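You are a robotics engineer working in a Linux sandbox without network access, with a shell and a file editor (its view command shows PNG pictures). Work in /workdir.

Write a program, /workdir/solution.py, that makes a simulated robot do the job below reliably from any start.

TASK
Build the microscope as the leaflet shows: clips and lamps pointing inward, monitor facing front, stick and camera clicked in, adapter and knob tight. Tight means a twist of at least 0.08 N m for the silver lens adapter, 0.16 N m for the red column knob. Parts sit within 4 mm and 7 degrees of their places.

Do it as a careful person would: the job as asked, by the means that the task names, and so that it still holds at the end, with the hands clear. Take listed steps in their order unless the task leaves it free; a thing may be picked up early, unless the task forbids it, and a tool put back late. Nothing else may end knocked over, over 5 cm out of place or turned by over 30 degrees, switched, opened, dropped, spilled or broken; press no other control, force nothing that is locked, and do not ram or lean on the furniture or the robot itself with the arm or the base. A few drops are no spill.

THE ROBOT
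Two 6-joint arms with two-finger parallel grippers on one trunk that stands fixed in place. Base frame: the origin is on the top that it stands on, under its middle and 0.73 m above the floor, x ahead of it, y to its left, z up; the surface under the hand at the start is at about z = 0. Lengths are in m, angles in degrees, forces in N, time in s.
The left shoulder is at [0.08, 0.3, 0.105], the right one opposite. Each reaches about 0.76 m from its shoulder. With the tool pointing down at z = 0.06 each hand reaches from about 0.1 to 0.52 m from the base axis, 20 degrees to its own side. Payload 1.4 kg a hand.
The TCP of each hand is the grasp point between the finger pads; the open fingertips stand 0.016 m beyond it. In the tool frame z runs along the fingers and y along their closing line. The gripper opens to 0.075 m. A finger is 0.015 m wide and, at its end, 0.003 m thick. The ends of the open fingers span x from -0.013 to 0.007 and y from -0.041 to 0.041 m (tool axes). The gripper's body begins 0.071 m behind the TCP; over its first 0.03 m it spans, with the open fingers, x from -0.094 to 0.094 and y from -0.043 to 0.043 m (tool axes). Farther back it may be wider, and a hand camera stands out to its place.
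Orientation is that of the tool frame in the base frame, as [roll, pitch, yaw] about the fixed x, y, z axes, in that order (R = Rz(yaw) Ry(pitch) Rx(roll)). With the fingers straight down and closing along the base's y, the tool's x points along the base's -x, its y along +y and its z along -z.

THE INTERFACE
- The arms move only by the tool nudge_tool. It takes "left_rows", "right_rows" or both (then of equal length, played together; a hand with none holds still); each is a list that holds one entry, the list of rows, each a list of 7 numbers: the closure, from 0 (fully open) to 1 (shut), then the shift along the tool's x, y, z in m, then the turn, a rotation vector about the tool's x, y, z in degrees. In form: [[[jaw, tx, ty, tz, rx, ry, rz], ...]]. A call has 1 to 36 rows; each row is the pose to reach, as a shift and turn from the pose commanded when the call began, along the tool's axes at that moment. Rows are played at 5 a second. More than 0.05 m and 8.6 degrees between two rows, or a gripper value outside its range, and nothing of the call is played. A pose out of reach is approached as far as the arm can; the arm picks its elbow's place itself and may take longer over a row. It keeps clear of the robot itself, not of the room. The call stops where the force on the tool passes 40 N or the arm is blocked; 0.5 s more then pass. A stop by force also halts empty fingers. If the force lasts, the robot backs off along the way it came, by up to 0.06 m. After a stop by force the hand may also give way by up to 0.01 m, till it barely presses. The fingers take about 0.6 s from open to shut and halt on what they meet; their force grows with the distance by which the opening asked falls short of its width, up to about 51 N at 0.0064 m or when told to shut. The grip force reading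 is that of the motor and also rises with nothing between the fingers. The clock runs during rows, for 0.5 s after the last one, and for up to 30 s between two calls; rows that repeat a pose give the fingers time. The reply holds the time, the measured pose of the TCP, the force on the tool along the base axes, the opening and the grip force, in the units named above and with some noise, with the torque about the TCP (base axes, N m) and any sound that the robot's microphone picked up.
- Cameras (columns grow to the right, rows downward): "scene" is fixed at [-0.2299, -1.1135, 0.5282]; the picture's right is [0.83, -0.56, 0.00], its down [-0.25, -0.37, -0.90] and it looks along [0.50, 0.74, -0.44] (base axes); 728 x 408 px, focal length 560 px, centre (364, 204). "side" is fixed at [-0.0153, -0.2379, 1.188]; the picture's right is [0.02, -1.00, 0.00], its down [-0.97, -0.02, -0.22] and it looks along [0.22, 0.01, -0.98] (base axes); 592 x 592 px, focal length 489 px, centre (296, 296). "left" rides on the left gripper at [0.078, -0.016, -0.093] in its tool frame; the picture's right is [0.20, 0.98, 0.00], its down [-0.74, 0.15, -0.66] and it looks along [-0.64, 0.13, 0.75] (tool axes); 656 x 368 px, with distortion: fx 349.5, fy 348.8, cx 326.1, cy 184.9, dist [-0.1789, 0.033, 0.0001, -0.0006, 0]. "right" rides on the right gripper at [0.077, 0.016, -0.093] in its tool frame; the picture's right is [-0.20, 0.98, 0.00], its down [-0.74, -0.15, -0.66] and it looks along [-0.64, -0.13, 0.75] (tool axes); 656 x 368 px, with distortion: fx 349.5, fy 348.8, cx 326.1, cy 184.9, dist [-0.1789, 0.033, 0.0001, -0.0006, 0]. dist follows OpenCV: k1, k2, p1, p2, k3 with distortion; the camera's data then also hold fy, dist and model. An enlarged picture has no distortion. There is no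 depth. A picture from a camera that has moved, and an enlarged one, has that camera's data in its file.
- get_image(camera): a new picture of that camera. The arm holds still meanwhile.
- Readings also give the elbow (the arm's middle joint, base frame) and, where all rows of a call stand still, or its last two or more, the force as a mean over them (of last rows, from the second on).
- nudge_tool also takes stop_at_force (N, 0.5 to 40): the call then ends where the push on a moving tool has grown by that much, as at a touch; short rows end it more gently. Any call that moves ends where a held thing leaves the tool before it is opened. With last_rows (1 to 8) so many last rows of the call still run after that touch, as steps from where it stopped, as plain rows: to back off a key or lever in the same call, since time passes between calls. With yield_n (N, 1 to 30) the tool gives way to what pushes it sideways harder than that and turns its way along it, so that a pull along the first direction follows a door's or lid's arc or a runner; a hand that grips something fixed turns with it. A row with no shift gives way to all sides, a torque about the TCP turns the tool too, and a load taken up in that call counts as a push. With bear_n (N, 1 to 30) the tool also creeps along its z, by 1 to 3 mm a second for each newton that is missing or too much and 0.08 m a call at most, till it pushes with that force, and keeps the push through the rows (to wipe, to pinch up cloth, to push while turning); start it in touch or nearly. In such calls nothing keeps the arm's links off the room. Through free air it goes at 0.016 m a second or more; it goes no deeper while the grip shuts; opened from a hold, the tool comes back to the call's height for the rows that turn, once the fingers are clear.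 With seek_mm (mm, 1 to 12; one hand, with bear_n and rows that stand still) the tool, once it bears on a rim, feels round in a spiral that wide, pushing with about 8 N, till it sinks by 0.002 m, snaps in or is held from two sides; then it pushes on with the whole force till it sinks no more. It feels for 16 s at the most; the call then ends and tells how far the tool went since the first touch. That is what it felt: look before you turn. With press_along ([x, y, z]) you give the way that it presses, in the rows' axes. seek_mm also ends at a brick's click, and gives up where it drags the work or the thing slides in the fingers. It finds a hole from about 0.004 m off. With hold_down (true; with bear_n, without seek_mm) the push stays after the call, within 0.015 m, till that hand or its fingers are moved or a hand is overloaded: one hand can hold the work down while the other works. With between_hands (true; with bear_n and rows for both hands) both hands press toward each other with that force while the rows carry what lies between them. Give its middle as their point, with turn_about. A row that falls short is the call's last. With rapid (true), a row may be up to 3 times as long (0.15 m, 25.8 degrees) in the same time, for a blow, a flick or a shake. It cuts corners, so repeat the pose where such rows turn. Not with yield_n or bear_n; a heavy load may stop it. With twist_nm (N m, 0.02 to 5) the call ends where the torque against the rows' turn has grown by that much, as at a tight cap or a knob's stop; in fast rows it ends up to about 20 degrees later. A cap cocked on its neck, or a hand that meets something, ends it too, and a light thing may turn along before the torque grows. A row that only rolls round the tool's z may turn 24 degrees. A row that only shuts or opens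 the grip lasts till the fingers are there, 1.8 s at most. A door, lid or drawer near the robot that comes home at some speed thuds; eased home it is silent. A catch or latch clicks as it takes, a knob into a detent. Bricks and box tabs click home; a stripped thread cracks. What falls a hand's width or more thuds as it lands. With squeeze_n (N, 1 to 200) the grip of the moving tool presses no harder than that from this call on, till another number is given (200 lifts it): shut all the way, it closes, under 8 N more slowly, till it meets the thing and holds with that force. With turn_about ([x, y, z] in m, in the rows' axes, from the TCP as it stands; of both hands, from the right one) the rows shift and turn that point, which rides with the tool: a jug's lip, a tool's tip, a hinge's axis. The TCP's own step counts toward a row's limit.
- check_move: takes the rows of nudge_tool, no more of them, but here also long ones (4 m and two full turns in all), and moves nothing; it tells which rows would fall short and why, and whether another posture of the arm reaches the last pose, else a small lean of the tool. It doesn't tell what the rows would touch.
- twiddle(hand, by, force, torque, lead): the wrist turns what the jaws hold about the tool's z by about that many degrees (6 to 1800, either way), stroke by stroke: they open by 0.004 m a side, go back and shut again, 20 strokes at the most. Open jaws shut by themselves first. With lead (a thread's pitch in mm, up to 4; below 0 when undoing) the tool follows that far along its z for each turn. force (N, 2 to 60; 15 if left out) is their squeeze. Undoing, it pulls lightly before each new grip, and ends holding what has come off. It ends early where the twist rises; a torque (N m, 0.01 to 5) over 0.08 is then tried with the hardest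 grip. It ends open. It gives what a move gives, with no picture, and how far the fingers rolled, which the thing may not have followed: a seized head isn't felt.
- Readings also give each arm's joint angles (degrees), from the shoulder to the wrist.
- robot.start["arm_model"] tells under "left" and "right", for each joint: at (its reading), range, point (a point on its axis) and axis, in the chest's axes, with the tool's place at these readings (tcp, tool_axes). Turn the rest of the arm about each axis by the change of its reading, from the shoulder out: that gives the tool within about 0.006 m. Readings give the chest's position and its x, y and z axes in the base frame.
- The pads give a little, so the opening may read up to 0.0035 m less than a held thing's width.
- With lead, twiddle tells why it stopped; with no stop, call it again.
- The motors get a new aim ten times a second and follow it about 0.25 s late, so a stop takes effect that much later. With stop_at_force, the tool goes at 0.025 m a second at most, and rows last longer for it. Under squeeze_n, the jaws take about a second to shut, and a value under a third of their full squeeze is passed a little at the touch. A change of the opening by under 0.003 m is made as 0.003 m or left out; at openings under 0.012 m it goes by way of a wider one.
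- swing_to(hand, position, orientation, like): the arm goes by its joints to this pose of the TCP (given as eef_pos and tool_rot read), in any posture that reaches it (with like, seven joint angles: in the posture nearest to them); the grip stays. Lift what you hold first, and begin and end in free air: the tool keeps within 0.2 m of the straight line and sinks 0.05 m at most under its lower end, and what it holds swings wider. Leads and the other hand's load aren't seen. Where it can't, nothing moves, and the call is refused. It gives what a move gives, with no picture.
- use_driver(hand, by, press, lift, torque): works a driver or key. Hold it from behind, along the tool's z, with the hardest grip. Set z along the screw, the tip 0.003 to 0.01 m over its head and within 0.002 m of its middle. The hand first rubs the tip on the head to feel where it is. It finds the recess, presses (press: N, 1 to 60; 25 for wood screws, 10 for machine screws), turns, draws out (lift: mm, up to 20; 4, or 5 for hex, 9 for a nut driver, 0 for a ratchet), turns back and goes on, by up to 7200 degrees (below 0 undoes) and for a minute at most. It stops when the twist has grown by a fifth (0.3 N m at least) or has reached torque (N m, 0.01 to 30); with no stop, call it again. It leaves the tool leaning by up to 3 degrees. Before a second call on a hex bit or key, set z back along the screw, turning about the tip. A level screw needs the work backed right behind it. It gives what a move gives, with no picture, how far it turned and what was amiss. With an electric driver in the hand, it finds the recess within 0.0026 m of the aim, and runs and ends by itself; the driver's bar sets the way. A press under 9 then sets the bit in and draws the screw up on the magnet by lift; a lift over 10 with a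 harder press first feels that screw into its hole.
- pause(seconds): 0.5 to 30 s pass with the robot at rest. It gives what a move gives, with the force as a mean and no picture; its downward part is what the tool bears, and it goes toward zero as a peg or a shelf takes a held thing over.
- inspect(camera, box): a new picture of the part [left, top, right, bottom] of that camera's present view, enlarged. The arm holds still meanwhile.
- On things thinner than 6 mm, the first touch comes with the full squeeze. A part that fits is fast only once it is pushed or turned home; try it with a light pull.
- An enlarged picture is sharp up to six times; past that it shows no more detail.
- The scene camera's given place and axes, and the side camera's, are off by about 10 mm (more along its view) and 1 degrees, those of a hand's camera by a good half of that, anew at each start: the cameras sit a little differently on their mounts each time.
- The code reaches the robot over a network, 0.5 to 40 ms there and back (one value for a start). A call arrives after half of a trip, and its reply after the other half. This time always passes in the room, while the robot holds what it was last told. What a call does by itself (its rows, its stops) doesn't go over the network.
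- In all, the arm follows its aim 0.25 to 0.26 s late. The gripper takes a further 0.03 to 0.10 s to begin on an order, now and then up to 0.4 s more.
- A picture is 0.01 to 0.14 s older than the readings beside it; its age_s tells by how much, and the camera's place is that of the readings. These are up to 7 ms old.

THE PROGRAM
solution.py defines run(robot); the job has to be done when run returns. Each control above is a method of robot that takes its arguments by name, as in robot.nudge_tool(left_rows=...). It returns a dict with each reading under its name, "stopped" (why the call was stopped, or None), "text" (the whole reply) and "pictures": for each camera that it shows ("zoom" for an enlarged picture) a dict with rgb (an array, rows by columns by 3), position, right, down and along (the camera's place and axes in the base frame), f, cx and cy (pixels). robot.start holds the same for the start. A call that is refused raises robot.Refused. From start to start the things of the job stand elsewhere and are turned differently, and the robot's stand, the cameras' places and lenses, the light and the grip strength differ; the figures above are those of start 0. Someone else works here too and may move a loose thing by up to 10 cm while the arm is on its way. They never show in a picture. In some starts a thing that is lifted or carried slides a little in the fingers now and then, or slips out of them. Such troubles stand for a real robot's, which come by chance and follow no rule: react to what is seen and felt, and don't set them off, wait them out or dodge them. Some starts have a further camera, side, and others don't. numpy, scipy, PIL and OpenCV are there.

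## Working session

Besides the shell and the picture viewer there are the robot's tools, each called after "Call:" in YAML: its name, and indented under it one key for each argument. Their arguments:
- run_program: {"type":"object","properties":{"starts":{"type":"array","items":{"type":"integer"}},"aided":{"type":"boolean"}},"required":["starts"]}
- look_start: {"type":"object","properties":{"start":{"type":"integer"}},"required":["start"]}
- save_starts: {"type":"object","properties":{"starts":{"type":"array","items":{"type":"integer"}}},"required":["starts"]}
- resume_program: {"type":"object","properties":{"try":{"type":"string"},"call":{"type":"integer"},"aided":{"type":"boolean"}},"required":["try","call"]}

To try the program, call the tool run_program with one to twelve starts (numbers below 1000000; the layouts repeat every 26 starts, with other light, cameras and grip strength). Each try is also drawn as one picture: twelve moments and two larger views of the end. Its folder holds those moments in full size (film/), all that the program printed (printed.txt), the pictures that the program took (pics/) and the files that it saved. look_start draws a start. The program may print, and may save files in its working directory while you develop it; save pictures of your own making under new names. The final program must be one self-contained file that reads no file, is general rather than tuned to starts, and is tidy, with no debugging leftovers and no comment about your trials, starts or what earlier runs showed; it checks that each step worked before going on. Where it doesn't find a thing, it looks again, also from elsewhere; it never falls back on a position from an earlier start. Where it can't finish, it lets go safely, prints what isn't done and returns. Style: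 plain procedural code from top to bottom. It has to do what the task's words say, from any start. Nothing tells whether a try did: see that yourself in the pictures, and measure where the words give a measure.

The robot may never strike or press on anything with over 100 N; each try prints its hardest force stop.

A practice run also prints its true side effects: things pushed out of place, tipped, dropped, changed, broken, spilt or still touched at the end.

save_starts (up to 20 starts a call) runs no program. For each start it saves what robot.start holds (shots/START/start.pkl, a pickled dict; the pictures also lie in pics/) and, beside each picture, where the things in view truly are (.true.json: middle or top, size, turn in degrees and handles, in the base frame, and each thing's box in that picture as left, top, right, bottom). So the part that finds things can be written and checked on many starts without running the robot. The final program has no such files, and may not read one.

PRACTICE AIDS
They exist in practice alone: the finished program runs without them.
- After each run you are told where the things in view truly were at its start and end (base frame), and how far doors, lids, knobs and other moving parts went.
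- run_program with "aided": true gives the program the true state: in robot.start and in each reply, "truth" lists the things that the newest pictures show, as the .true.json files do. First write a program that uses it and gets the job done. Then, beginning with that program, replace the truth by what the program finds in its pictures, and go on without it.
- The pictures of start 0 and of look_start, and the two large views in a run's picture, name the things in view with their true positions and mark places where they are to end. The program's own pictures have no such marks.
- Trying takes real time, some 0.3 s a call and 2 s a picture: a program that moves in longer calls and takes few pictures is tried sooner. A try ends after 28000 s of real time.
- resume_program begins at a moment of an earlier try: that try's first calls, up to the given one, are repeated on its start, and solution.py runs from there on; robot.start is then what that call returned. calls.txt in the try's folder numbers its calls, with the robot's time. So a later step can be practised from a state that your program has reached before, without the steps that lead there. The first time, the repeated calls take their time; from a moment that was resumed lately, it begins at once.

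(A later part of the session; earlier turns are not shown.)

```bash
cd /workdir; cat src/60_sight.py; sed -n 1,200p src/70_look.py
```

```text
# ---------------------------------------------------------------------------------------------------
# Fitting shapes to pictures. Here poses and points are in the camera's frame.
# ---------------------------------------------------------------------------------------------------

def project(pic, points):
    return points[..., :2] / np.maximum(points[..., 2:], 1e-3) * pic.f + pic.centre


def ray_span(planes, eye, rays, grow):
    """Where each ray enters and leaves a convex solid."""
    slope = rays @ planes[:, :3].T
    t = (grow - planes[:, 3] - planes[:, :3] @ eye) / np.where(np.abs(slope) < 1e-12, 1e-12, slope)
    return np.where(slope <= -1e-12, t, 0).max(1), np.where(slope > -1e-12, t, 1).min(1)


def hidden(points, things):
    """Which points lie behind any of the things, each a shape, its pose and a margin."""
    out = np.zeros(len(points), bool)
    for S, T, grow in things:
        eye, rays = inv(T)[:3, 3], points @ T[:3, :3]
        for s in S.solids:
            enter, leave = ray_span(s.planes, eye, rays, grow)
            hit = leave > enter
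            for hole in s.holes if hit.any() else ():
                first, last = ray_span(hole.planes, eye, rays, 0.2 * MM)
                hit &= (first > enter) | (last < leave)
            out |= hit
    return out


def behind(points, balls):
    """Which points lie behind any of the balls (x, y, z, radius)."""
    shares = np.clip(points @ balls[:, :3].T / (points ** 2).sum(1, keepdims=True), 0, 1)
    return (np.linalg.norm(shares[..., None] * points[:, None] - balls[:, :3], axis=-1) < balls[:, 3]).any(1)


def outline(S, eye):
    """A shape's edge points and their directions, with the flanks of its drums as seen from the eye."""
    points, ways = [S.points], [S.ways]
    for frame, ((r0, z0), (r1, z1)) in S.flanks:
        x, y, z = apply(inv(frame), [eye])[0]
        ratio = (r0 + (r1 - r0) * (z - z0) / (z1 - z0)) / np.hypot(x, y)
        for angle in np.arctan2(y, x) + np.arccos(ratio) * np.array([1, -1]) if abs(ratio) < 1 else ():
            a, b = apply(frame, [(r * np.cos(angle), r * np.sin(angle), h) for r, h in ((r0, z0), (r1, z1))])
            n = max(3, int(abs(z1 - z0) / S.step))
            points.append(np.linspace(a, b, n + 2)[1:-1])
            ways.append(np.tile((b - a) / np.linalg.norm(b - a), (n, 1)))
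    return np.vstack(points), np.vstack(ways)


def in_frame(pic, points, border=4):
    pixels = project(pic, points)
    return (points[..., 2] > 0.01) & (pixels > border).all(-1) & (pixels < pic.size - 1 - border).all(-1)


def visible_edges(pic, S, T, others):
    """The edge points that should show, in the shape's frame, and their normals in the picture."""
    points, ways = outline(S, inv(T)[:3, 3])
    C, D = apply(T, points), ways @ T[:3, :3].T
    along = D[:, :2] - C[:, :2] * D[:, 2:] / np.maximum(C[:, 2:], 1e-3)
    length = np.linalg.norm(along, axis=1)
    keep = np.flatnonzero(in_frame(pic, C) & (length > 0.15))
    keep = keep[~hidden(C[keep], [(S, T, -0.15 * MM), *others]) & ~behind(C[keep], pic.other_arm)]
    return points[keep], np.c_[-along[keep, 1], along[keep, 0]] / length[keep, None]


def nearest_edges(pic, pixels, normals, reach):
    """For each point the distance along its normal to the likeliest edge, and that edge's strength."""
    steps = np.arange(-reach - 2, reach + 3)
    line = pixels[:, None] + steps[:, None] * normals[:, None]
    grids = [(line + k * normals[:, None, ::-1] * [1, -1]).astype(np.float32) for k in range(-2, 3)]
    colour = np.mean([cv2.remap(pic.soft, g, None, cv2.INTER_LINEAR, borderMode=cv2.BORDER_REPLICATE) for g in grids], 0)
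    slope = np.sqrt(((colour[:, 2:] - colour[:, :-2]) ** 2).mean(2))
    a, b, c = slope[:, :-2], slope[:, 1:-1], slope[:, 2:]
    offsets = steps[2:-2] + np.clip(0.5 * (a - c) / np.minimum(a - 2 * b + c, -1e-6), -0.5, 0.5)
    contrast = b / (2 + 0.05 * colour[:, 2:-2].mean(2))
    strength = np.where((b >= a) & (b > c) & (contrast > 0.6), contrast ** 2 / (contrast ** 2 + 4), 0)
    best = np.arange(len(pixels)), (strength * np.exp(-2 * (offsets / reach) ** 2)).argmax(1)
    return offsets[best], strength[best]


def edge_slopes(pic, T, points, normals):
    """How far each edge moves in the picture for a small change of the pose."""
    C = apply(T, points)
    g = np.c_[normals, -(normals * C[:, :2]).sum(1) / C[:, 2]] * pic.f / C[:, 2:] @ T[:3, :3]
    return np.c_[g, np.cross(points, g)]


def refine(pic, S, T, guess, cover, others, reaches=(8, 5, 3, 2)):
    """Pulls a pose onto the nearest edges. Gives the pose, the share of edges met and the information gained."""
    prior = inv(cover)
    for reach in reaches:
        points, normals = visible_edges(pic, S, T, others)
        if len(points) < 12:
            return T, 0.0, np.zeros((6, 6))
        pixels = project(pic, apply(T, points))
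        offsets, strength = nearest_edges(pic, pixels, normals, reach)
        for scale in reach * np.array([0.5, 0.25, 0.25]):
            error = offsets + ((pixels - project(pic, apply(T, points))) * normals).sum(1)
            weight = strength / (1 + (error / scale) ** 2) ** 2 / reach ** 2
            J = edge_slopes(pic, T, points, normals)
            info = J.T @ (J * weight[:, None])
            T = T @ from_vector(np.linalg.solve(info + prior, J.T @ (weight * error) - prior @ to_vector(inv(guess) @ T)))
    return T, float(np.mean(strength * np.exp(-0.5 * error ** 2))), info


@lru_cache(12)
def edge_maps(pic, width):
    """For each of 12 directions, how strong an edge (0 to 255) lies within that many pixels."""
    if width:
        box = np.ones((width + 1, width + 1))
        return np.array([cv2.blur(cv2.dilate(m, box), box.shape) for m in edge_maps(pic, 0)])
    gx, gy = (cv2.Sobel(pic.soft, -1, dx, 1 - dx, scale=0.25) for dx in (1, 0))
    xx, xy, yy = (cv2.blur(m.mean(2), (3, 3)) for m in (gx * gx, gx * gy, gy * gy))
    power = (xx + yy) / (2 + 0.05 * pic.soft.mean(2)) ** 2
    ways = [(float(np.cos(a)), float(np.sin(a))) for a in np.arange(12) * np.pi / 12]
    shares = np.array([(xx * c * c + 2 * xy * c * s + yy * s * s) / (xx + yy + 1e-6) for c, s in ways])
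    return np.clip(255 * shares ** 6 * power / (power + 4), 0, 255).astype(np.uint8)


@lru_cache(32)
def colour_map(pic, colour):
    """How well each pixel suits a colour, judged against the table's. Anything but table earns half marks."""
    ratio = np.log((pic.soft + 4) / (pic.table + 4)).astype(np.float32)
    light, red, blue = ratio.mean(2), ratio[..., 0] - ratio[..., 1], ratio[..., 2] - ratio[..., 1]
    table = np.hypot(red, blue) < 0.07
    light -= np.median(light[table]) if table.mean() > 0.05 else 0
    thing = np.maximum((red + blue - 0.14 + 0.13 * np.maximum(-0.55 - light, 0)) / 0.035, (np.abs(red - blue) - 0.3) / 0.06)
    grey = [thing, (0.5 - red) / 0.1, (0.45 - np.abs(blue - red)) / 0.1]
    tests = {"any": [thing], "grey": grey, "dark": [thing, (-0.3 - light) / 0.15], "pale": grey + [(light + 0.45) / 0.15],
             "blue": [(blue - red - 0.45) / 0.12], "red": [(red - 0.75) / 0.12, (blue + 0.15) / 0.1],
             "wood": [(red - 0.35) / 0.07, (-0.1 - blue) / 0.07]}[colour]
    return 0.5 + 0.25 * (np.tanh(thing / 2) + np.tanh(np.min(tests, 0) / 2))


def sample(pic, image, points, *layer):
    x, y = np.moveaxis(np.clip(project(pic, points) + 0.5, 0, pic.size - 1).astype(int), -1, 0)
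    return image[(*layer, y, x)]


def colour_match(pic, S, poses):
    """The share of a shape's inside that is seen in its colour, at each pose."""
    total = sum(sample(pic, colour_map(pic, c), apply(poses, S.inside[S.colours == c])).sum(-1) for c in set(S.colours))
    return total / max(1, len(S.inside))


def fit(pic, S, guess, cover, others, rng):
    """Searches the poses that the covariance allows, narrowing down on the best, and refines those."""
    points, normals = visible_edges(pic, S, guess, others)
    if len(points) < 12:
        return guess, 0.0, np.zeros((6, 6))
    some = rng.permutation(len(points))[:160]
    points, normals = points[some], normals[some]
    ways = np.round(np.arctan2(normals[:, 1], normals[:, 0]) * 12 / np.pi).astype(int) % 12
    root, best = np.linalg.cholesky(cover), np.zeros((1, 6))
    for width, scale, count, keep in ((8, 1.2, 2500, 60), (4, 0.3, 1500, 30), (2, 0.1, 1000, 200)):
        tried = best[rng.integers(len(best), size=count)] + scale * rng.normal(size=(count, 6))
        tried[0] = 0
        poses = guess @ from_vector(tried @ root.T)
        merit = sample(pic, edge_maps(pic, width), apply(poses, points), ways).mean(1) / 255
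        merit = merit + 0.25 * colour_match(pic, S, poses) - 0.002 * (tried ** 2).sum(1)
        best = tried[np.argsort(-merit)[:keep]]
    results = []
    while len(best) and len(results) < 3:
        results.append(refine(pic, S, guess @ from_vector(root @ best[0]), guess, cover, others))
        best = best[np.linalg.norm(best - best[0], axis=1) > 1]
    return max(results, key=lambda r: r[1] + 0.25 * colour_match(pic, S, r[0]))


# ---------------------------------------------------------------------------------------------------
# Looking: pictures, calibration and the search for the parts
# ---------------------------------------------------------------------------------------------------

def picture_pose(picture):
    axes = np.array([picture["right"], picture["down"], picture["along"]]).T
    return pose(picture["position"], Rotation.from_matrix(axes).as_rotvec())


def camera_pose(arm, joints):
    return tool_pose(arm, joints) @ arm.mount


def view_from(arm, joints):
    """What is known of a hand camera's picture before it is taken."""
    camera, lens = camera_pose(arm, joints), arm.lens
    balls = {either: placed_balls(either, joints if either is arm else either.joints, either.opening)
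             for either in (arm, other_arm(arm))}
    own, theirs = (np.c_[apply(inv(camera), centres), radii] for centres, radii in balls.values())
    theirs = theirs[(np.abs(theirs[:, :2]) - theirs[:, 2:3] < 2 * theirs[:, 3:]).all(1)]
    return Record(arm=arm, pose=camera, f=lens["f"], centre=np.array([lens["cx"], lens["cy"]]), table=arm.table,
                  size=np.array(lens["rgb"].shape[1::-1]), fingers=finger_shape(round(arm.opening, 1)),
                  other_arm=theirs, robot=np.vstack([own, theirs]))


def photograph(arm, points):
    """An enlarged picture from the hand's camera that takes in the points."""
    pic, (k1, k2) = view_from(arm, arm.joints), arm.lens["dist"][:2]
    C = apply(inv(pic.pose), points)
    xy = np.clip(C[:, :2] / np.maximum(C[:, 2:], 0.02), -1.2, 1.2)
    r2 = (xy ** 2).sum(1, keepdims=True)
    pixels = xy * (1 + k1 * r2 + k2 * r2 ** 2) * pic.f + pic.centre
    low, high = np.clip(pixels.min(0) - 10, 0, pic.size), np.clip(pixels.max(0) + 10, 0, pic.size)
    half = np.maximum((high - low) / 2, pic.size / 10)
    middle = np.clip((low + high) / 2, half, pic.size - half)
    box = np.r_[middle - half, middle + half].round().astype(int).tolist()
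    zoom = arm.job.robot.inspect(camera=arm.hand, box=box)["pictures"]["zoom"]
    pic.soft = cv2.GaussianBlur(np.asarray(zoom["rgb"], np.float32), (0, 0), 0.7)
    pic.f, pic.centre, pic.size = zoom["f"], np.array([zoom["cx"], zoom["cy"]]) - 0.5, np.array(pic.soft.shape[1::-1])
    pic.read = joints_for(arm.stated, picture_pose(zoom) @ inv(arm.stated.mount))
    pic.pose = camera_pose(arm, true_joints(arm, pic.read))
    return pic


@lru_cache(32)
def open_view(pic):
    """Where the picture shows something other than the robot."""
    mask = np.ones(pic.size[::-1], np.uint8)
    for centre, radius in zip(pic.robot[:, :3], pic.robot[:, 3] + 2 * MM):
        if centre[2] > 2.5 * radius and np.abs(centre[:2]).max() < 1.5 * centre[2]:
            cv2.circle(mask, project(pic, centre).astype(int).tolist(), int(radius * pic.f / centre[2]), 0, -1)
    return mask


def occluders(pic, name, T):
    """The fingers and the known things that may hide a thing at T, the latter set low to spare edges that rest on them."""
    job = pic.arm.job
    places = job.places | {part: T @ place for part, place in job.contents.get(name, {}).items()}
    if pic.arm.load:
        places[pic.arm.load.name] = pic.pose @ inv(pic.arm.mount) @ pic.arm.load.pose
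    target = project(pic, apply(inv(pic.pose) @ T, shape_of(name).corners))
    things = [(pic.fingers, inv(pic.arm.mount), 0.7 * MM)]
    for other, place in places.items():
        S, seen = shape_of(other), inv(pic.pose) @ place
        pixels = project(pic, apply(seen, S.corners))
        if other != name and S.visible and (pixels.min(0) < target.max(0)).all() and (pixels.max(0) > target.min(0)).all():
            things.append((S, inv(pic.pose) @ raised(place, -2 * MM), 0.5 * MM))
    return things


def measure(pic, name, guess, cover):
    """The pose of a thing near a guess, the share of its edges met, and the information gained."""
    T, score, info = fit(pic, shape_of(name), inv(pic.pose) @ guess, cover, occluders(pic, name, guess), pic.arm.job.rng)
    return pic.pose @ T, score, info


def viewpoints(arm, target, near, far):
    """Safe joints from which the camera sees a point from above, clear of the fingers and of the arm."""
    low, high = (0, 0.1, 0, near, 10 * DEG, -0.3), (2 * np.pi, 58 * DEG, 2 * np.pi, far, 16 * DEG, 0.3)
    around, slant, roll, distance, up, aside = arm.job.rng.uniform(low, high, (12000, 6)).T
    camera = (pose(target, np.outer(around, UP)) @ pose(turn=np.outer(slant, (0, 1, 0)))
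              @ pose(np.outer(distance, UP), np.outer(roll, UP)) @ FINGERS_DOWN @ pose(turn=np.c_[-up, aside, 0 * up]))
    joints = joints_for(arm, camera @ inv(arm.mount))
    joints = joints[joint_room(arm, joints) > 5 * DEG]
    joints = joints[swing_is_safe(joints)][:700]
    if len(joints):
        joints = joints[room_at(arm, joints) > 0.019]
        centres, radii = placed_balls(arm, joints, arm.opening)
        sight = np.linspace(camera_pose(arm, joints)[:, :3, 3], target, 12, axis=1)[:, 2:]
        gaps = np.linalg.norm(centres[:, None, :15] - sight[:, :, None], axis=-1) - radii[:15]
        joints = joints[gaps.min((1, 2)) > 0.03]
    return joints


def clear_view(arm, names):
    """Joints from which the camera sees much of all these things, and the share of the worst seen one's edges."""
    places = arm.job.places

    def share(joints, name):
        view = view_from(arm, joints)
        points, _ = visible_edges(view, shape_of(name), inv(view.pose) @ places[name], occluders(view, name, places[name]))
        return len(points) / len(outline(shape_of(name), (inv(places[name]) @ view.pose)[:3, 3])[0])

    options = viewpoints(arm, apply(places[names[0]], shape_of(names[0]).corners).mean(0), 0.15, 0.32)[:30]
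    return max(((joints, min(share(joints, name) for name in names)) for joints in options),
               key=lambda option: option[1], default=(None, 0))


def park(arm):
    if np.abs(arm.joints - PARKED[arm.hand]).max() > 5 * DEG:
        travel(arm, PARKED[arm.hand])


def make_room(arm):
    park(other_arm(arm))


def views_of(job, target, half, count):
    """Wide pictures of a square of the table, from different sides."""
    by_reach = sorted(job.arms.values(), key=lambda a: abs(np.linalg.norm(target - SHOULDERS[a.hand]) - 0.33))
    for arm, far in zip(by_reach * 2, (0.48, 0.48, 0.7, 0.7)):
        make_room(arm)
        options = viewpoints(arm, target, 0.3, far)
        if len(options) > 5:
            break
    else:
        return []
    set_jaw(arm, 0)
    ways = camera_pose(arm, options)[:, :3, 3] - target
    ways /= np.linalg.norm(ways, axis=1, keepdims=True)
    merit, pics = ways[:, 2].copy(), []
    for _ in range(count):
        best = np.argmax(merit - 0.05 * np.abs(options - arm.joints).max(1))
        travel(arm, options[best])
        pics.append(photograph(arm, target + half * np.array([(1, 1, 0), (1, -1, 0), (-1, 1, 0), (-1, -1, 0)])))
        merit -= np.maximum(0, 0.6 - np.linalg.norm(ways - ways[best], axis=1))
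    return pics


def find_mount(arm):
    """Finds how the camera really sits, from its own view of the fingers, and the table's colour in it."""
    for target in ((0.35, 0.1, 0), (0.3, 0.0, 0), (0.4, 0.2, 0)):
        target = np.array(target) * (1, np.sign(SHOULDERS[arm.hand][1]), 1)
        options = viewpoints(arm, target, 0.35, 0.55)
        travel(arm, options[np.abs(options - arm.joints).max(1).argmin()])
        set_jaw(arm, 60)
        pic = photograph(arm, apply(camera_pose(arm, arm.joints), [(-0.8, -0.55, 1), (0.8, 0.5, 1)]))
        T, score, _ = fit(pic, pic.fingers, inv(arm.stated.mount), spread(6, 0.4), [], arm.job.rng)
        colours = np.log(pic.soft[::4, ::4].reshape(-1, 3) + 4)
        colours = colours[colours.mean(1) > np.percentile(colours.mean(1), 35)]
        green = colours @ (-0.5, 1, -0.5)
        arm.table = np.exp(np.median(colours[green > np.percentile(green, 60)], 0)) - 4
        if score > 0.55:
            arm.mount = arm.seen_mount = inv(T)
            return
    raise Trouble(f"the {arm.hand} camera does not see its fingers")


def calibrate(job):
    """Fits the joints' offsets and give, the cameras' mounts, the arms' feet and the base's place to all views of it."""
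    sizes = np.r_[DEG * np.array([0.6, 0.9, 0.9, 3, 3, 3, 0, 0.06, 0.07, 0.2, 0.3, 0.2]), [0.7 * MM] * 3, [0.25 * DEG] * 3,
                  [10 * MM] * 3, 0.3 * DEG, 0.6 * DEG, 0]
    start = job.places["base"]

    def misfit(x):
        job.places["base"], out = start @ at(20 * x[0], 20 * x[1], 0, 2 * x[2]), [0.01 * x[:3], x[3:]]
        for arm, v in zip(job.arms.values(), x[3:].reshape(2, -1) * sizes):
            arm.offsets, arm.give, arm.mount = v[:6], GIVE + v[6:12], from_vector(v[12:18]) @ arm.seen_mount
            arm.foot = arm.stated.foot @ from_vector(v[18:])
            gap = tool_pose(arm, true_joints(arm, HOME)) - tool_pose(arm.stated, HOME)
            out.append(gap[:3, 3] / (2 * MM, 2 * MM, 4 * MM))
            if arm.sightings:
                read, seen, weight = map(np.array, zip(*arm.sightings))
                error = to_vector(inv(camera_pose(arm, true_joints(arm, read)) @ seen) @ job.places["base"])
                out.append((weight @ error[..., None]).ravel())
        return np.concatenate(out)

    job.calibration = least_squares(misfit, np.r_[0, 0, 0, job.calibration[3:]], loss="soft_l1", f_scale=2, max_nfev=12).x
    misfit(job.calibration)
    for arm in job.arms.values():
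        arm.joints, job.places[arm.hand + " foot"] = true_joints(arm, arm.read), arm.foot


def note_sighting(pic, T, info):
    seen = inv(pic.pose) @ T
    cover = 4 * inv(info + inv(spread(30, 10))) + spread(0.3, 0.12, inv(seen) @ inv(pic.arm.mount)) + spread(0.3, 0.05)
    pic.arm.sightings.append((pic.read, seen, np.linalg.cholesky(inv(cover)).T))
    calibrate(pic.arm.job)


CELL, RIM = 3 * MM, 50                                            # a map's cell, and the cells of its border


def map_axes(middle, half):
    return [m + CELL * np.arange(-int(h / CELL) - RIM, int(h / CELL) + RIM) for m, h in zip(middle, half)]


@lru_cache(32)
def colour_layer(pics, middle, half, colour, level):
    """A map of how well a level plane over the table suits a colour in all pictures."""
```

```bash
cd /workdir; sed -n 200,370p src/70_look.py; cat src/80_plan.py
```

```text
    """A map of how well a level plane over the table suits a colour in all pictures."""
    xs, ys = map_axes(middle, half)
    grid = np.stack(np.broadcast_arrays(xs[:, None], ys, 0.012 * level + 0.003), -1)
    total, weight = 0, np.float32(0.2)
    for pic in pics:
        pixels = project(pic, apply(inv(pic.pose), grid)).astype(np.float32)
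        seen = cv2.remap(open_view(pic), pixels, None, cv2.INTER_NEAREST)
        total, weight = total + seen * cv2.remap(colour_map(pic, colour), pixels, None, cv2.INTER_LINEAR), weight + seen
    return total / weight


def likely_poses(pics, name, middle, half, yaws, rest=np.eye(4)):
    """The best places on the table for a thing, by its colours in all pictures and by other colours around it."""
    xs, ys = map_axes(middle, half)
    S = shape_of(name)
    corners, inside = apply(rest, S.corners), apply(rest, S.inside)
    angles = np.arange(24) * np.pi / 12
    ways = np.c_[np.cos(angles), np.sin(angles), 0 * angles]
    body = inside.mean(0) * (1, 1, 0)
    halo = body + ways * (((corners - body) @ ways.T).max(0) + 4 * MM)[:, None]
    probes = [(inside, S.colours, 1 / len(inside)), (halo, ["any"] * len(halo), -1 / len(halo))]
    for part, place in pics[0].arm.job.contents.get(name, {}).items():
        probes.append((apply(place, shape_of(part).inside), shape_of(part).colours, 0.15 / len(shape_of(part).inside)))
    merit = np.zeros((len(yaws), len(xs) - 2 * RIM, len(ys) - 2 * RIM), np.float32)
    for plane, yaw in zip(merit, yaws):
        for points, colours, weight in probes:
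            for (x, y, z), colour in zip(apply(at(yaw=yaw), points), colours):
                i, j = np.clip([RIM + round(x / CELL), RIM + round(y / CELL)], 0, 2 * RIM)
                layer = colour_layer(tuple(pics), tuple(middle), half, colour, int(max(z, 0) / 0.012))
                plane += weight * layer[i:i + plane.shape[0], j:j + plane.shape[1]]
    found = []
    while len(found) < 40 and merit.max() > 0.15:
        k, i, j = np.unravel_index(merit.argmax(), merit.shape)
        found.append((pose((xs[i + RIM], ys[j + RIM], 0), yaws[k] * DEG * UP) @ rest, float(merit[k, i, j])))
        alike = np.abs((np.array(yaws) - yaws[k] + 180) % 360 - 180) < 100
        merit[alike, max(0, i - 6):i + 7, max(0, j - 6):j + 7] = -1
    return found


def find_base(job):
    """Looks along the table until the base is seen, then calibrates each arm on it from many postures."""
    for x, y in ((0.3, -0.22), (0.3, 0.05), (0.3, 0.25), (0.3, -0.4), (0.3, -0.1)) * 2:
        for pic in views_of(job, np.array([x, y, 0]), 0.22, 1):
            guesses = likely_poses([pic], "base", (x, y), (0.12, 0.2), range(-20, 21, 5))[:2]
            fits = [measure(pic, "base", T, spread((8, 8, 12), (2.5, 2.5, 4))) for T, _ in guesses]
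            T, score, info = max(fits, key=lambda f: f[1], default=(None, 0, None))
            if score > 0.45:
                job.places["base"] = pose(T[:3, 3] * (1, 1, 0), to_vector(T)[5] * UP)
                note_sighting(pic, T, info)
        if "base" in job.places:
            break
    else:
        raise Trouble("the base was not found")
    del job.places["anything"]
    for arm in (pic.arm, *[other for other in job.arms.values() if other is not pic.arm]):
        make_room(arm)
        set_jaw(arm, 0)
        base = job.places["surroundings"] = job.places["loose parts"] = job.places["base"]
        options = viewpoints(arm, apply(base, [(0.01, 0, 0.04)])[0], 0.24, 0.44)
        apart = np.minimum(np.linalg.norm(options - arm.joints, axis=1), 1)
        for count in range(min(14, len(options))):
            best = np.argmax(apart - 0.25 * np.abs(options - arm.joints).max(1))
            distance = np.linalg.norm(options - options[best], axis=1)
            apart = distance if count == 0 else np.minimum(apart, distance)
            travel(arm, options[best])
            base, doubt = job.places["base"], max(0.25, 0.7 ** len(arm.sightings))
            pic = photograph(arm, apply(base, 1.1 * SHAPES["base"].corners))
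            T, score, info = measure(pic, "base", base, spread(14 * doubt, 3 * doubt, inv(base) @ pic.pose))
            if score > 0.45:
                note_sighting(pic, T, info)
        if len(arm.sightings) < 6:
            raise Trouble(f"the {arm.hand} arm could not be calibrated")
    job.places["surroundings"] = job.places["loose parts"] = job.places["base"]


def overlaps(job, name, T):
    """Whether a thing at T would stand in something that is known."""
    inside = apply(T, shape_of(name).inside)
    return any(distances(apply(inv(place), inside), shape_of(other).solids).min() < -3 * MM for other, place in job.places.items()
               if other not in (name, "loose parts", "surroundings", *job.contents.get(name, ())))


def confirm(pics, name, guess):
    """Fits a thing in the three pictures that show it best; gives its mean pose and the mean share of edges met."""
    S = shape_of(name)
    shown = []
    for pic in pics:
        points = apply(inv(pic.pose) @ guess, S.corners)
        share = np.mean(in_frame(pic, points) * sample(pic, open_view(pic), points))
        shown.append(share ** 4 * pic.f / abs(points[:, 2].mean()) if share > 0.6 else 0)
    pics = [pics[i] for i in np.argsort(shown)[-3:] if shown[i]]
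    T, score, _ = max((measure(pic, name, guess, spread((6, 6, 1.5), (0.5, 0.5, 12), level_frame(guess))) for pic in pics),
                      key=lambda f: f[1], default=(guess, 0, None))
    if score < 0.3:
        return T, score / 2
    fits = [measure(pic, name, T, spread((2.5, 2.5, 1), (0.5, 0.5, 2), level_frame(T))) for pic in pics]
    scores = np.array([f[1] for f in fits]) + 1e-3
    return T @ from_vector(np.average([to_vector(inv(T) @ f[0]) for f in fits], 0, scores ** 4)), scores.mean()


def spot(job, pics, name, middle, half):
    """Looks for a loose thing in pictures of a part of the table, and notes its place. Tells whether it was found."""
    turn = PARTS[kind_of(name)].turn
    yaws = to_vector(job.places["base"])[5] / DEG + (np.arange(-turn / 2, turn / 2, 7.5) if turn else np.zeros(1))
    guesses = [(T, merit) for T, merit in likely_poses(pics, name, middle, half, yaws) if not overlaps(job, name, T)]
    fits = [(*confirm(pics, name, T), merit) for T, merit in guesses[:10] if merit > guesses[0][1] - 0.25]
    T, score, merit = max(fits, key=lambda f: f[1] + 0.5 * f[2], default=(None, 0, 0))
    if score < 0.3:
        return False
    job.places |= {name: T} | {part: T @ place for part, place in job.contents.get(name, {}).items()}
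    return True


def survey(job):
    """Finds all loose things on the table round the base."""
    base, pics = job.places["base"], []
    for shift in (0, 0.04, -0.04):
        for y, x in ((0.34, -0.07), (0.34, 0.16), (0.15, 0.16), (0.15, -0.07), (-0.22, -0.07), (-0.22, 0.16),
                     (-0.44, 0.16), (-0.44, -0.07)):
            pics += views_of(job, apply(base, [(x + shift, y + shift, 0)])[0], 0.135, 2)
        for name in LOOSE:
            if name not in job.places:
                spot(job, pics, name, base[:2, 3] + (0.04, -0.06), (0.28, 0.5))
        if all(name in job.places for name in LOOSE):
            del job.places["loose parts"]
            return
    raise Trouble("not found: " + ", ".join(name for name in LOOSE if name not in job.places))


def holder_round(job, name):
    """The wooden holder that a part stands in, if any."""
    return next((holder for holder, parts in job.contents.items() if name in parts), None)


def find_again(job, name):
    """Looks for a loose thing round its last place, and then farther afield."""
    name = holder_round(job, name) or name
    lost = {thing: job.places.pop(thing) for thing in (name, *job.contents.get(name, ()))}
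    last, pics = lost[name][:3, 3] * (1, 1, 0), []
    job.places["loose parts"] = job.places["base"]
    try:
        for half, shifts in ((0.13, [(0, 0)]), (0.25, product((-0.1, 0.1), repeat=2))):
            for shift in shifts:
                pics += views_of(job, last + (*shift, 0), 0.15, 3)
            if pics and spot(job, pics, name, last[:2], (half, half)):
                return
        raise Trouble(f"the {name} was not found again")
    finally:
        job.places = lost | job.places
        del job.places["loose parts"]


def begin(robot):
    job = Record(robot=robot, rng=np.random.default_rng(0), arms={}, calibration=np.zeros(51), done=[], missing=[],
                 contents={holder: dict(parts) for holder, parts in CONTENTS.items()}, snaps=0, failures=0,
                 places={name: np.eye(4) for name in ("table", "mast", "anything")})
    for hand in SHOULDERS:
        lens = robot.start["pictures"][hand]
        mount = inv(read_pose(robot.start, hand)) @ picture_pose(lens)
        stated = Record(foot=pose(SHOULDERS[hand]), mount=mount)
        job.arms[hand] = Record(job=job, hand=hand, lens=lens, stated=stated, foot=stated.foot, seen_mount=mount,
                                mount=mount, offsets=np.zeros(6), give=GIVE, sightings=[], table=np.full(3, 128.0),
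                                jaw=FULL_OPENING, load=None)
    take_readings(job, robot.start)
    for arm in job.arms.values():
        arm.aim, job.places[arm.hand + " foot"] = arm.read, arm.foot
    return job


# ---------------------------------------------------------------------------------------------------
# Choosing grasps that lead from where a part lies to where it goes
# ---------------------------------------------------------------------------------------------------

PAD = MM * np.array([-2, 0, 7])                                   # the spot of the fingers that pinches
TIPS = MM * np.array([(5.7, 0, 15.7), (-7.5, 0, 15.7)])
BACK = pose(np.outer([0, -0.017, -0.035], UP))                    # the way in and out along the fingers
WIDER = 16                                                        # opening beyond a part's width, to come round it
LOOSER = 10                                                       # the same, to leave it
OPENINGS = (WIDER, LOOSER, 7)
EXTRA_MOVE = 0.45                                                 # cost of handing a part over or putting it down
YAWS = np.array([at(yaw=yaw) for yaw in range(0, 360, 15)])


def symmetries(name):
    return YAWS[::PARTS[kind_of(name)].turn // 15 or 1]


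def above_floor(T, floor=0, opening=0):
    """Tool poses raised as far as the fingertips need."""
    lowest = apply(T, TIPS)[..., 2].min(-1) - np.abs(T[..., 2, 1]) * opening * MM / 2
    return raised(T, np.maximum(0, floor + 2 * MM - lowest))


def hand_balls(hand, width, grip):
    """Centres and radii of the balls round an open hand on its way in to a grip."""
    balls = arm_balls(hand, width + WIDER)
    balls = balls[balls[:, 0] == 6]
    return apply(grip @ BACK[::2], balls[:, 1:4]).reshape(-1, 3), np.tile(balls[:, 4], 2)


@lru_cache(None)
def grips_for(kind, hand):
    """The ways to hold a part: tool poses in its frame, the widths pinched and a cost for being second best."""
    found = []
    for cost, width, points, azimuths in PARTS[kind].pinches:
        for point, azimuth, tilt in product(points, azimuths, range(-102, 103, 6)):
            grip = above_floor(at(*point, azimuth - 90) @ pose(turn=(0, tilt * DEG, 0)) @ FINGERS_DOWN @ pose(-PAD))
            centres, radii = hand_balls(hand, width, grip)
            gap = (distances(centres, SHAPES[kind].solids) - radii).min()
            if gap > 2.5 * MM:
                found.append((grip, width, cost + 0.001 * abs(tilt) + 0.05 * (tilt > 0) + 0.3 * (gap < 4 * MM)))
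    poses, widths, costs = map(np.array, zip(*found))
    return Record(poses=poses, widths=widths, costs=costs)


def strain_of(ease):
    return np.where(ease > 0.1, 1.5 * (1 - np.minimum(ease, 1)) ** 2, np.inf)


def strain(arm, tools, openings, places, lift, lean=0):
    """How hard it is to come in to tool poses and lift from them: 0 with room to spare, infinite if it cannot be done.

    On its way in the tool may lean a little to spare a joint, and on its way up by lean degrees."""
    shares = np.array([0.3, 0.6, 1])
    ease = np.where(joint_room(arm, joints_for(arm, tools)) > 0, 1.0, -1)
    tools, openings, near = tools[ease > 0, None], np.broadcast_to(openings, ease.shape)[ease > 0], ease > 0
    joints = joints_for(arm, np.concatenate([tools @ BACK, raised(tools, lift * shares)], 1))
    room = joint_room(arm, joints) / DEG + np.r_[0, 3, 6, lean * shares]
    each = np.where(swing_is_safe(joints), room / 8, -1).min(1)
    for opening in np.unique(openings):
        some = (each > 0.1) & (openings == opening)
        if some.any():
            each[some] = np.minimum(each[some], clearance(arm, joints[some], opening, places, enough=5 * MM).min(1) / (5 * MM))
    ease[near] = each
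    return strain_of(ease)


def skewed(grips, twist, lean):
    """Grips that come in turned about the vertical and leaning sideways; a light part turns with the closing fingers."""
    pinch = apply(grips, [PAD])[..., 0, :]
    return pose(pinch) @ at(yaw=twist) @ pose(turn=lean * DEG * np.cross(grips[..., :3, 1], UP)) @ pose(-pinch) @ grips


def strain_on_table(arm, rests, grips, places, twist=0, lean=0):
    tools, openings = rests[:, None] @ grips.poses, grips.widths + WIDER + abs(twist)
    level = np.abs(tools[..., 2, 1]) < 0.25
    tools = above_floor(skewed(tools, twist, lean), 0, openings)
    tools[~level] = np.nan
    return strain(arm, tools, openings, places, 0.03, 5) + abs(twist) / 20 + abs(lean) / 10


def strain_at_goal(arm, goals, grips, widths, step, places):
    """The strain at each of the goals' turns, counting the stroke of a screwed part on from there."""
    tools = goals[:, None] @ grips
    each = strain(arm, tools, widths + LOOSER, places, step.depth + 4 * MM)
    joints = joints_for(arm, tools[np.isfinite(each)])
    pushing = own_clearance(arm, joints + lean_for(arm, joints, goals[0, :3, 3], -step.push * UP), 0)
    each[np.isfinite(each)] += np.clip(0.4 - pushing / 0.015, 0, 1)
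    return np.max([np.roll(each, turn, 0) for turn in range(1 + step.stroke // 15)], 0)


def has_room(name, poses, places, margin):
    """At which poses a part keeps a margin to all else but the table."""
    S = shape_of(name)
    skin = apply(poses, np.vstack([S.corners[::2], S.inside[::2]])).reshape(-1, 3)
    gaps = [distances(apply(inv(T), skin), shape_of(other).solids) for other, T in places.items() if other != "table"]
    return np.min(gaps, 0).reshape(len(poses), -1).min(1) > margin


def by_passing(job, name, grips, costs, places):
    """For each hand and grip, the least cost of going on by handing the part over in the air, and how that is done."""
    spots = job.rng.uniform((0.26, -0.15, 0.12), (0.42, 0.15, 0.24), (500, 3))
    leans = job.rng.normal(size=spots.shape) * job.rng.choice((0.25, 0.7), (len(spots), 1))
    meetings = pose(spots, leans) @ YAWS[job.rng.integers(len(YAWS), size=len(spots))]
    meetings, found = meetings[has_room(name, meetings, places, 0.03)][:260], {}
    for giver, taker in permutations(job.arms.values()):
        give, take, after = grips[giver.hand], grips[taker.hand], costs[taker.hand]
        best, moves = found[giver.hand] = np.full(len(give.poses), np.inf), np.full(len(give.poses), None)
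        giving = np.full((len(meetings), len(best)), np.nan)
        hands = [hand_balls(giver.hand, width, grip) for width, grip in zip(give.widths, give.poses)]
        chosen = [j for j in np.argsort(after + job.rng.uniform(0, 0.1, len(after)))[:16] if np.isfinite(after[j])]
        for j, turn in product(chosen, symmetries(name)[::max(1, len(symmetries(name)) // 4)]):
            grip, width = turn @ take.poses[j], take.widths[j]
            receiving = strain(taker, meetings @ grip, width + WIDER, places, 0.02)
            new = (receiving < 0.3) & np.isnan(giving[:, 0])
            giving[new] = strain(giver, meetings[new, None] @ give.poses, give.widths + WIDER, places, 0.02)
            both = np.nan_to_num(giving, nan=np.inf, posinf=np.inf) + receiving[:, None] + after[j] + EXTRA_MOVE
            centres, radii = hand_balls(taker.hand, width, grip)
            for i in np.flatnonzero(both.min(0) < np.minimum(best, costs[giver.hand])):
                gap = (cdist(hands[i][0], centres) - hands[i][1][:, None] - radii).min()
                cost = both[:, i].min() + strain_of(gap / (10 * MM))
                if cost < best[i]:
                    best[i] = cost
                    moves[i] = Record(taker=taker, grip=grip, width=width, place=meetings[both[:, i].argmin()])
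    return found


def resting_places(job, name, places):
    """Up to ten spots where a part can stand, each as its poses at all yaws and which of them are free."""
    if kind_of(name) in PEGS:
        return [(places["holder"] @ CONTENTS["holder"][name] @ YAWS, np.arange(0, 360, 15) % PEGS[kind_of(name)] == 0)]
    spots = [job.places[name][:3, 3] * (1, 1, 0), *job.rng.uniform((0.18, -0.65, 0), (0.45, 0.6, 0), (150, 3))]
    options = ((pose(spot) @ YAWS, has_room(name, pose(spot) @ YAWS, places, 0.025)) for spot in spots)
    return list(islice((option for option in options if option[1].mean() > 0.25), 10))


def by_resting(job, name, grips, costs, places, later):
    """The same for putting the part down, to be taken anew when things stand at their later places."""
    found = {hand: (np.full(len(g.poses), np.inf), np.full(len(g.poses), None)) for hand, g in grips.items()}
    alike = len(symmetries(name))
    for rests, free in resting_places(job, name, places):
        retaking = {hand: strain_on_table(job.arms[hand], rests, g, later) for hand, g in grips.items()}
        after = np.min([(retaking[hand] + costs[hand] + g.costs / 5).min(1) for hand, g in grips.items()], 0)
        after = np.where(free, np.tile(after.reshape(alike, -1).min(0), alike), np.inf)
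        for hand, (best, moves) in found.items():
            putting = retaking[hand] if later is places else strain_on_table(job.arms[hand], rests, grips[hand], places)
            total = putting + after[:, None] + EXTRA_MOVE
            for i in np.flatnonzero(total.min(0) < best):
                best[i], moves[i] = total[:, i].min(), Record(taker=None, place=rests[total[:, i].argmin()])
    return found


def arm_holding(job, name):
    return next((arm for arm in job.arms.values() if arm.load and arm.load.name == name), None)


def strain_to_take(job, name, grips, places, skews=((0, 0),)):
    """For each hand the cost of each grip on a lying part, by skew, by the part's turn and by grip."""
    rests, others = places[name] @ symmetries(name), {other: T for other, T in places.items() if other != name}
    return {hand: np.array([strain_on_table(job.arms[hand], rests, g, others, *skew) for skew in skews]) + g.costs / 5
            for hand, g in grips.items()}


def skews_for(job, name, grips):
    """The twists and leans worth trying on a part: none while a plain grip does well, or where it stands on a peg."""
    if holder_round(job, name) and kind_of(name) in PEGS:
        return [(0, 0)]
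    awkward = min(costs.min() for costs in strain_to_take(job, name, grips, job.places).values()) > 1
    twists = (0, 7, -7, 14, -14, 21, -21) if name == "monitor" or (awkward and PARTS[kind_of(name)].turn) else (0,)
    return list(product(twists, (0, 7, -7, 14, -14) if awkward else (0,)))


def plan_moves(job, name, step, later=None):
    """How to take a part so that it can go into its seat, and what to do with it first where no one grasp does well.

    Given the places that things will have later, the plan is to put the part down where it will be easy to take."""
    places = {other: T for other, T in job.places.items() if other != name}
    then = {other: T for other, T in later.items() if other != name} if later else places
    grips = {hand: grips_for(kind_of(name), hand) for hand in job.arms}
    arm, turns = arm_holding(job, name), symmetries(name)
    skews = [(0, 0)] if arm else skews_for(job, name, grips)
    if arm:
        g = grips[arm.hand]
        grips[arm.hand] = Record(poses=np.r_[[arm.load.grip], g.poses], widths=np.r_[arm.load.width, g.widths],
                                 costs=np.r_[0, g.costs])
        taking = {arm.hand: np.r_[0, g.costs + np.inf][None, None]}
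    else:
        taking = {hand: each + job.rng.uniform(0, 0.1 * job.failures, each.shape)
                  for hand, each in strain_to_take(job, name, grips, job.places, skews).items()}
    goals = then[step.parent] @ step.seat @ turns
    costs = {hand: strain_at_goal(job.arms[hand], goals, g.poses, g.widths, step, then).min(0) + g.costs
             for hand, g in grips.items()}
    moves = {hand: np.full(len(g.poses), None) for hand, g in grips.items()}
    for count in range(1, 5):
        least = min((taking[hand] + costs[hand]).min() for hand in taking)
        if not later and least < 0.2 + EXTRA_MOVE * (1 if count < 3 else 2.6):
            break
        found = by_passing(job, name, grips, costs, then) if count % 2 else by_resting(job, name, grips, costs, places, then)
        for hand, (new, how) in found.items():
            better = (new < costs[hand]) | bool(later and count == 2)
            costs[hand], moves[hand] = np.where(better, new, costs[hand]), np.where(better, how, moves[hand])
        if later and count == 2:
            break
    hand = min(taking, key=lambda hand: (taking[hand] + costs[hand]).min())
    total = taking[hand] + costs[hand]
    skew, turn, i = np.unravel_index(total.argmin(), total.shape)
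    return Record(cost=total.min(), arm=job.arms[hand], name=name, place=job.places[name] @ turns[turn], move=moves[hand][i],
                  grip=grips[hand].poses[i], width=grips[hand].widths[i], skew=skews[skew])


def waiting(job, step, done=None):
    """The parts that could serve for a step."""
    return [name for name in job.places if kind_of(name) == step.kind and name not in (job.done if done is None else done)]


def places_after(job, count):
    """Where things will be once so many steps are done."""
    places, done = dict(job.places), list(job.done)
    for step in LEAFLET[len(done):count]:
        done.append(waiting(job, step, done)[0])
        places[done[-1]] = places[step.parent] @ step.seat
    return places


def shut_in(job):
    """The parts of later steps that the next step would make much harder to take, each with the number of its step."""
    now = len(job.done)
    for number, step in enumerate(LEAFLET):
        if step.kind != LEAFLET[now].kind and number > now and len(waiting(job, step)) == 1:
            name, = waiting(job, step)
            grips = {hand: grips_for(step.kind, hand) for hand in job.arms}

            def least(count):
                return min(costs.min() for costs in strain_to_take(job, name, grips, places_after(job, count)).values())

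            if least(number) > 0.3 and min(least(number), least(now + 1)) > least(now) + 0.25:
                yield name, number
```

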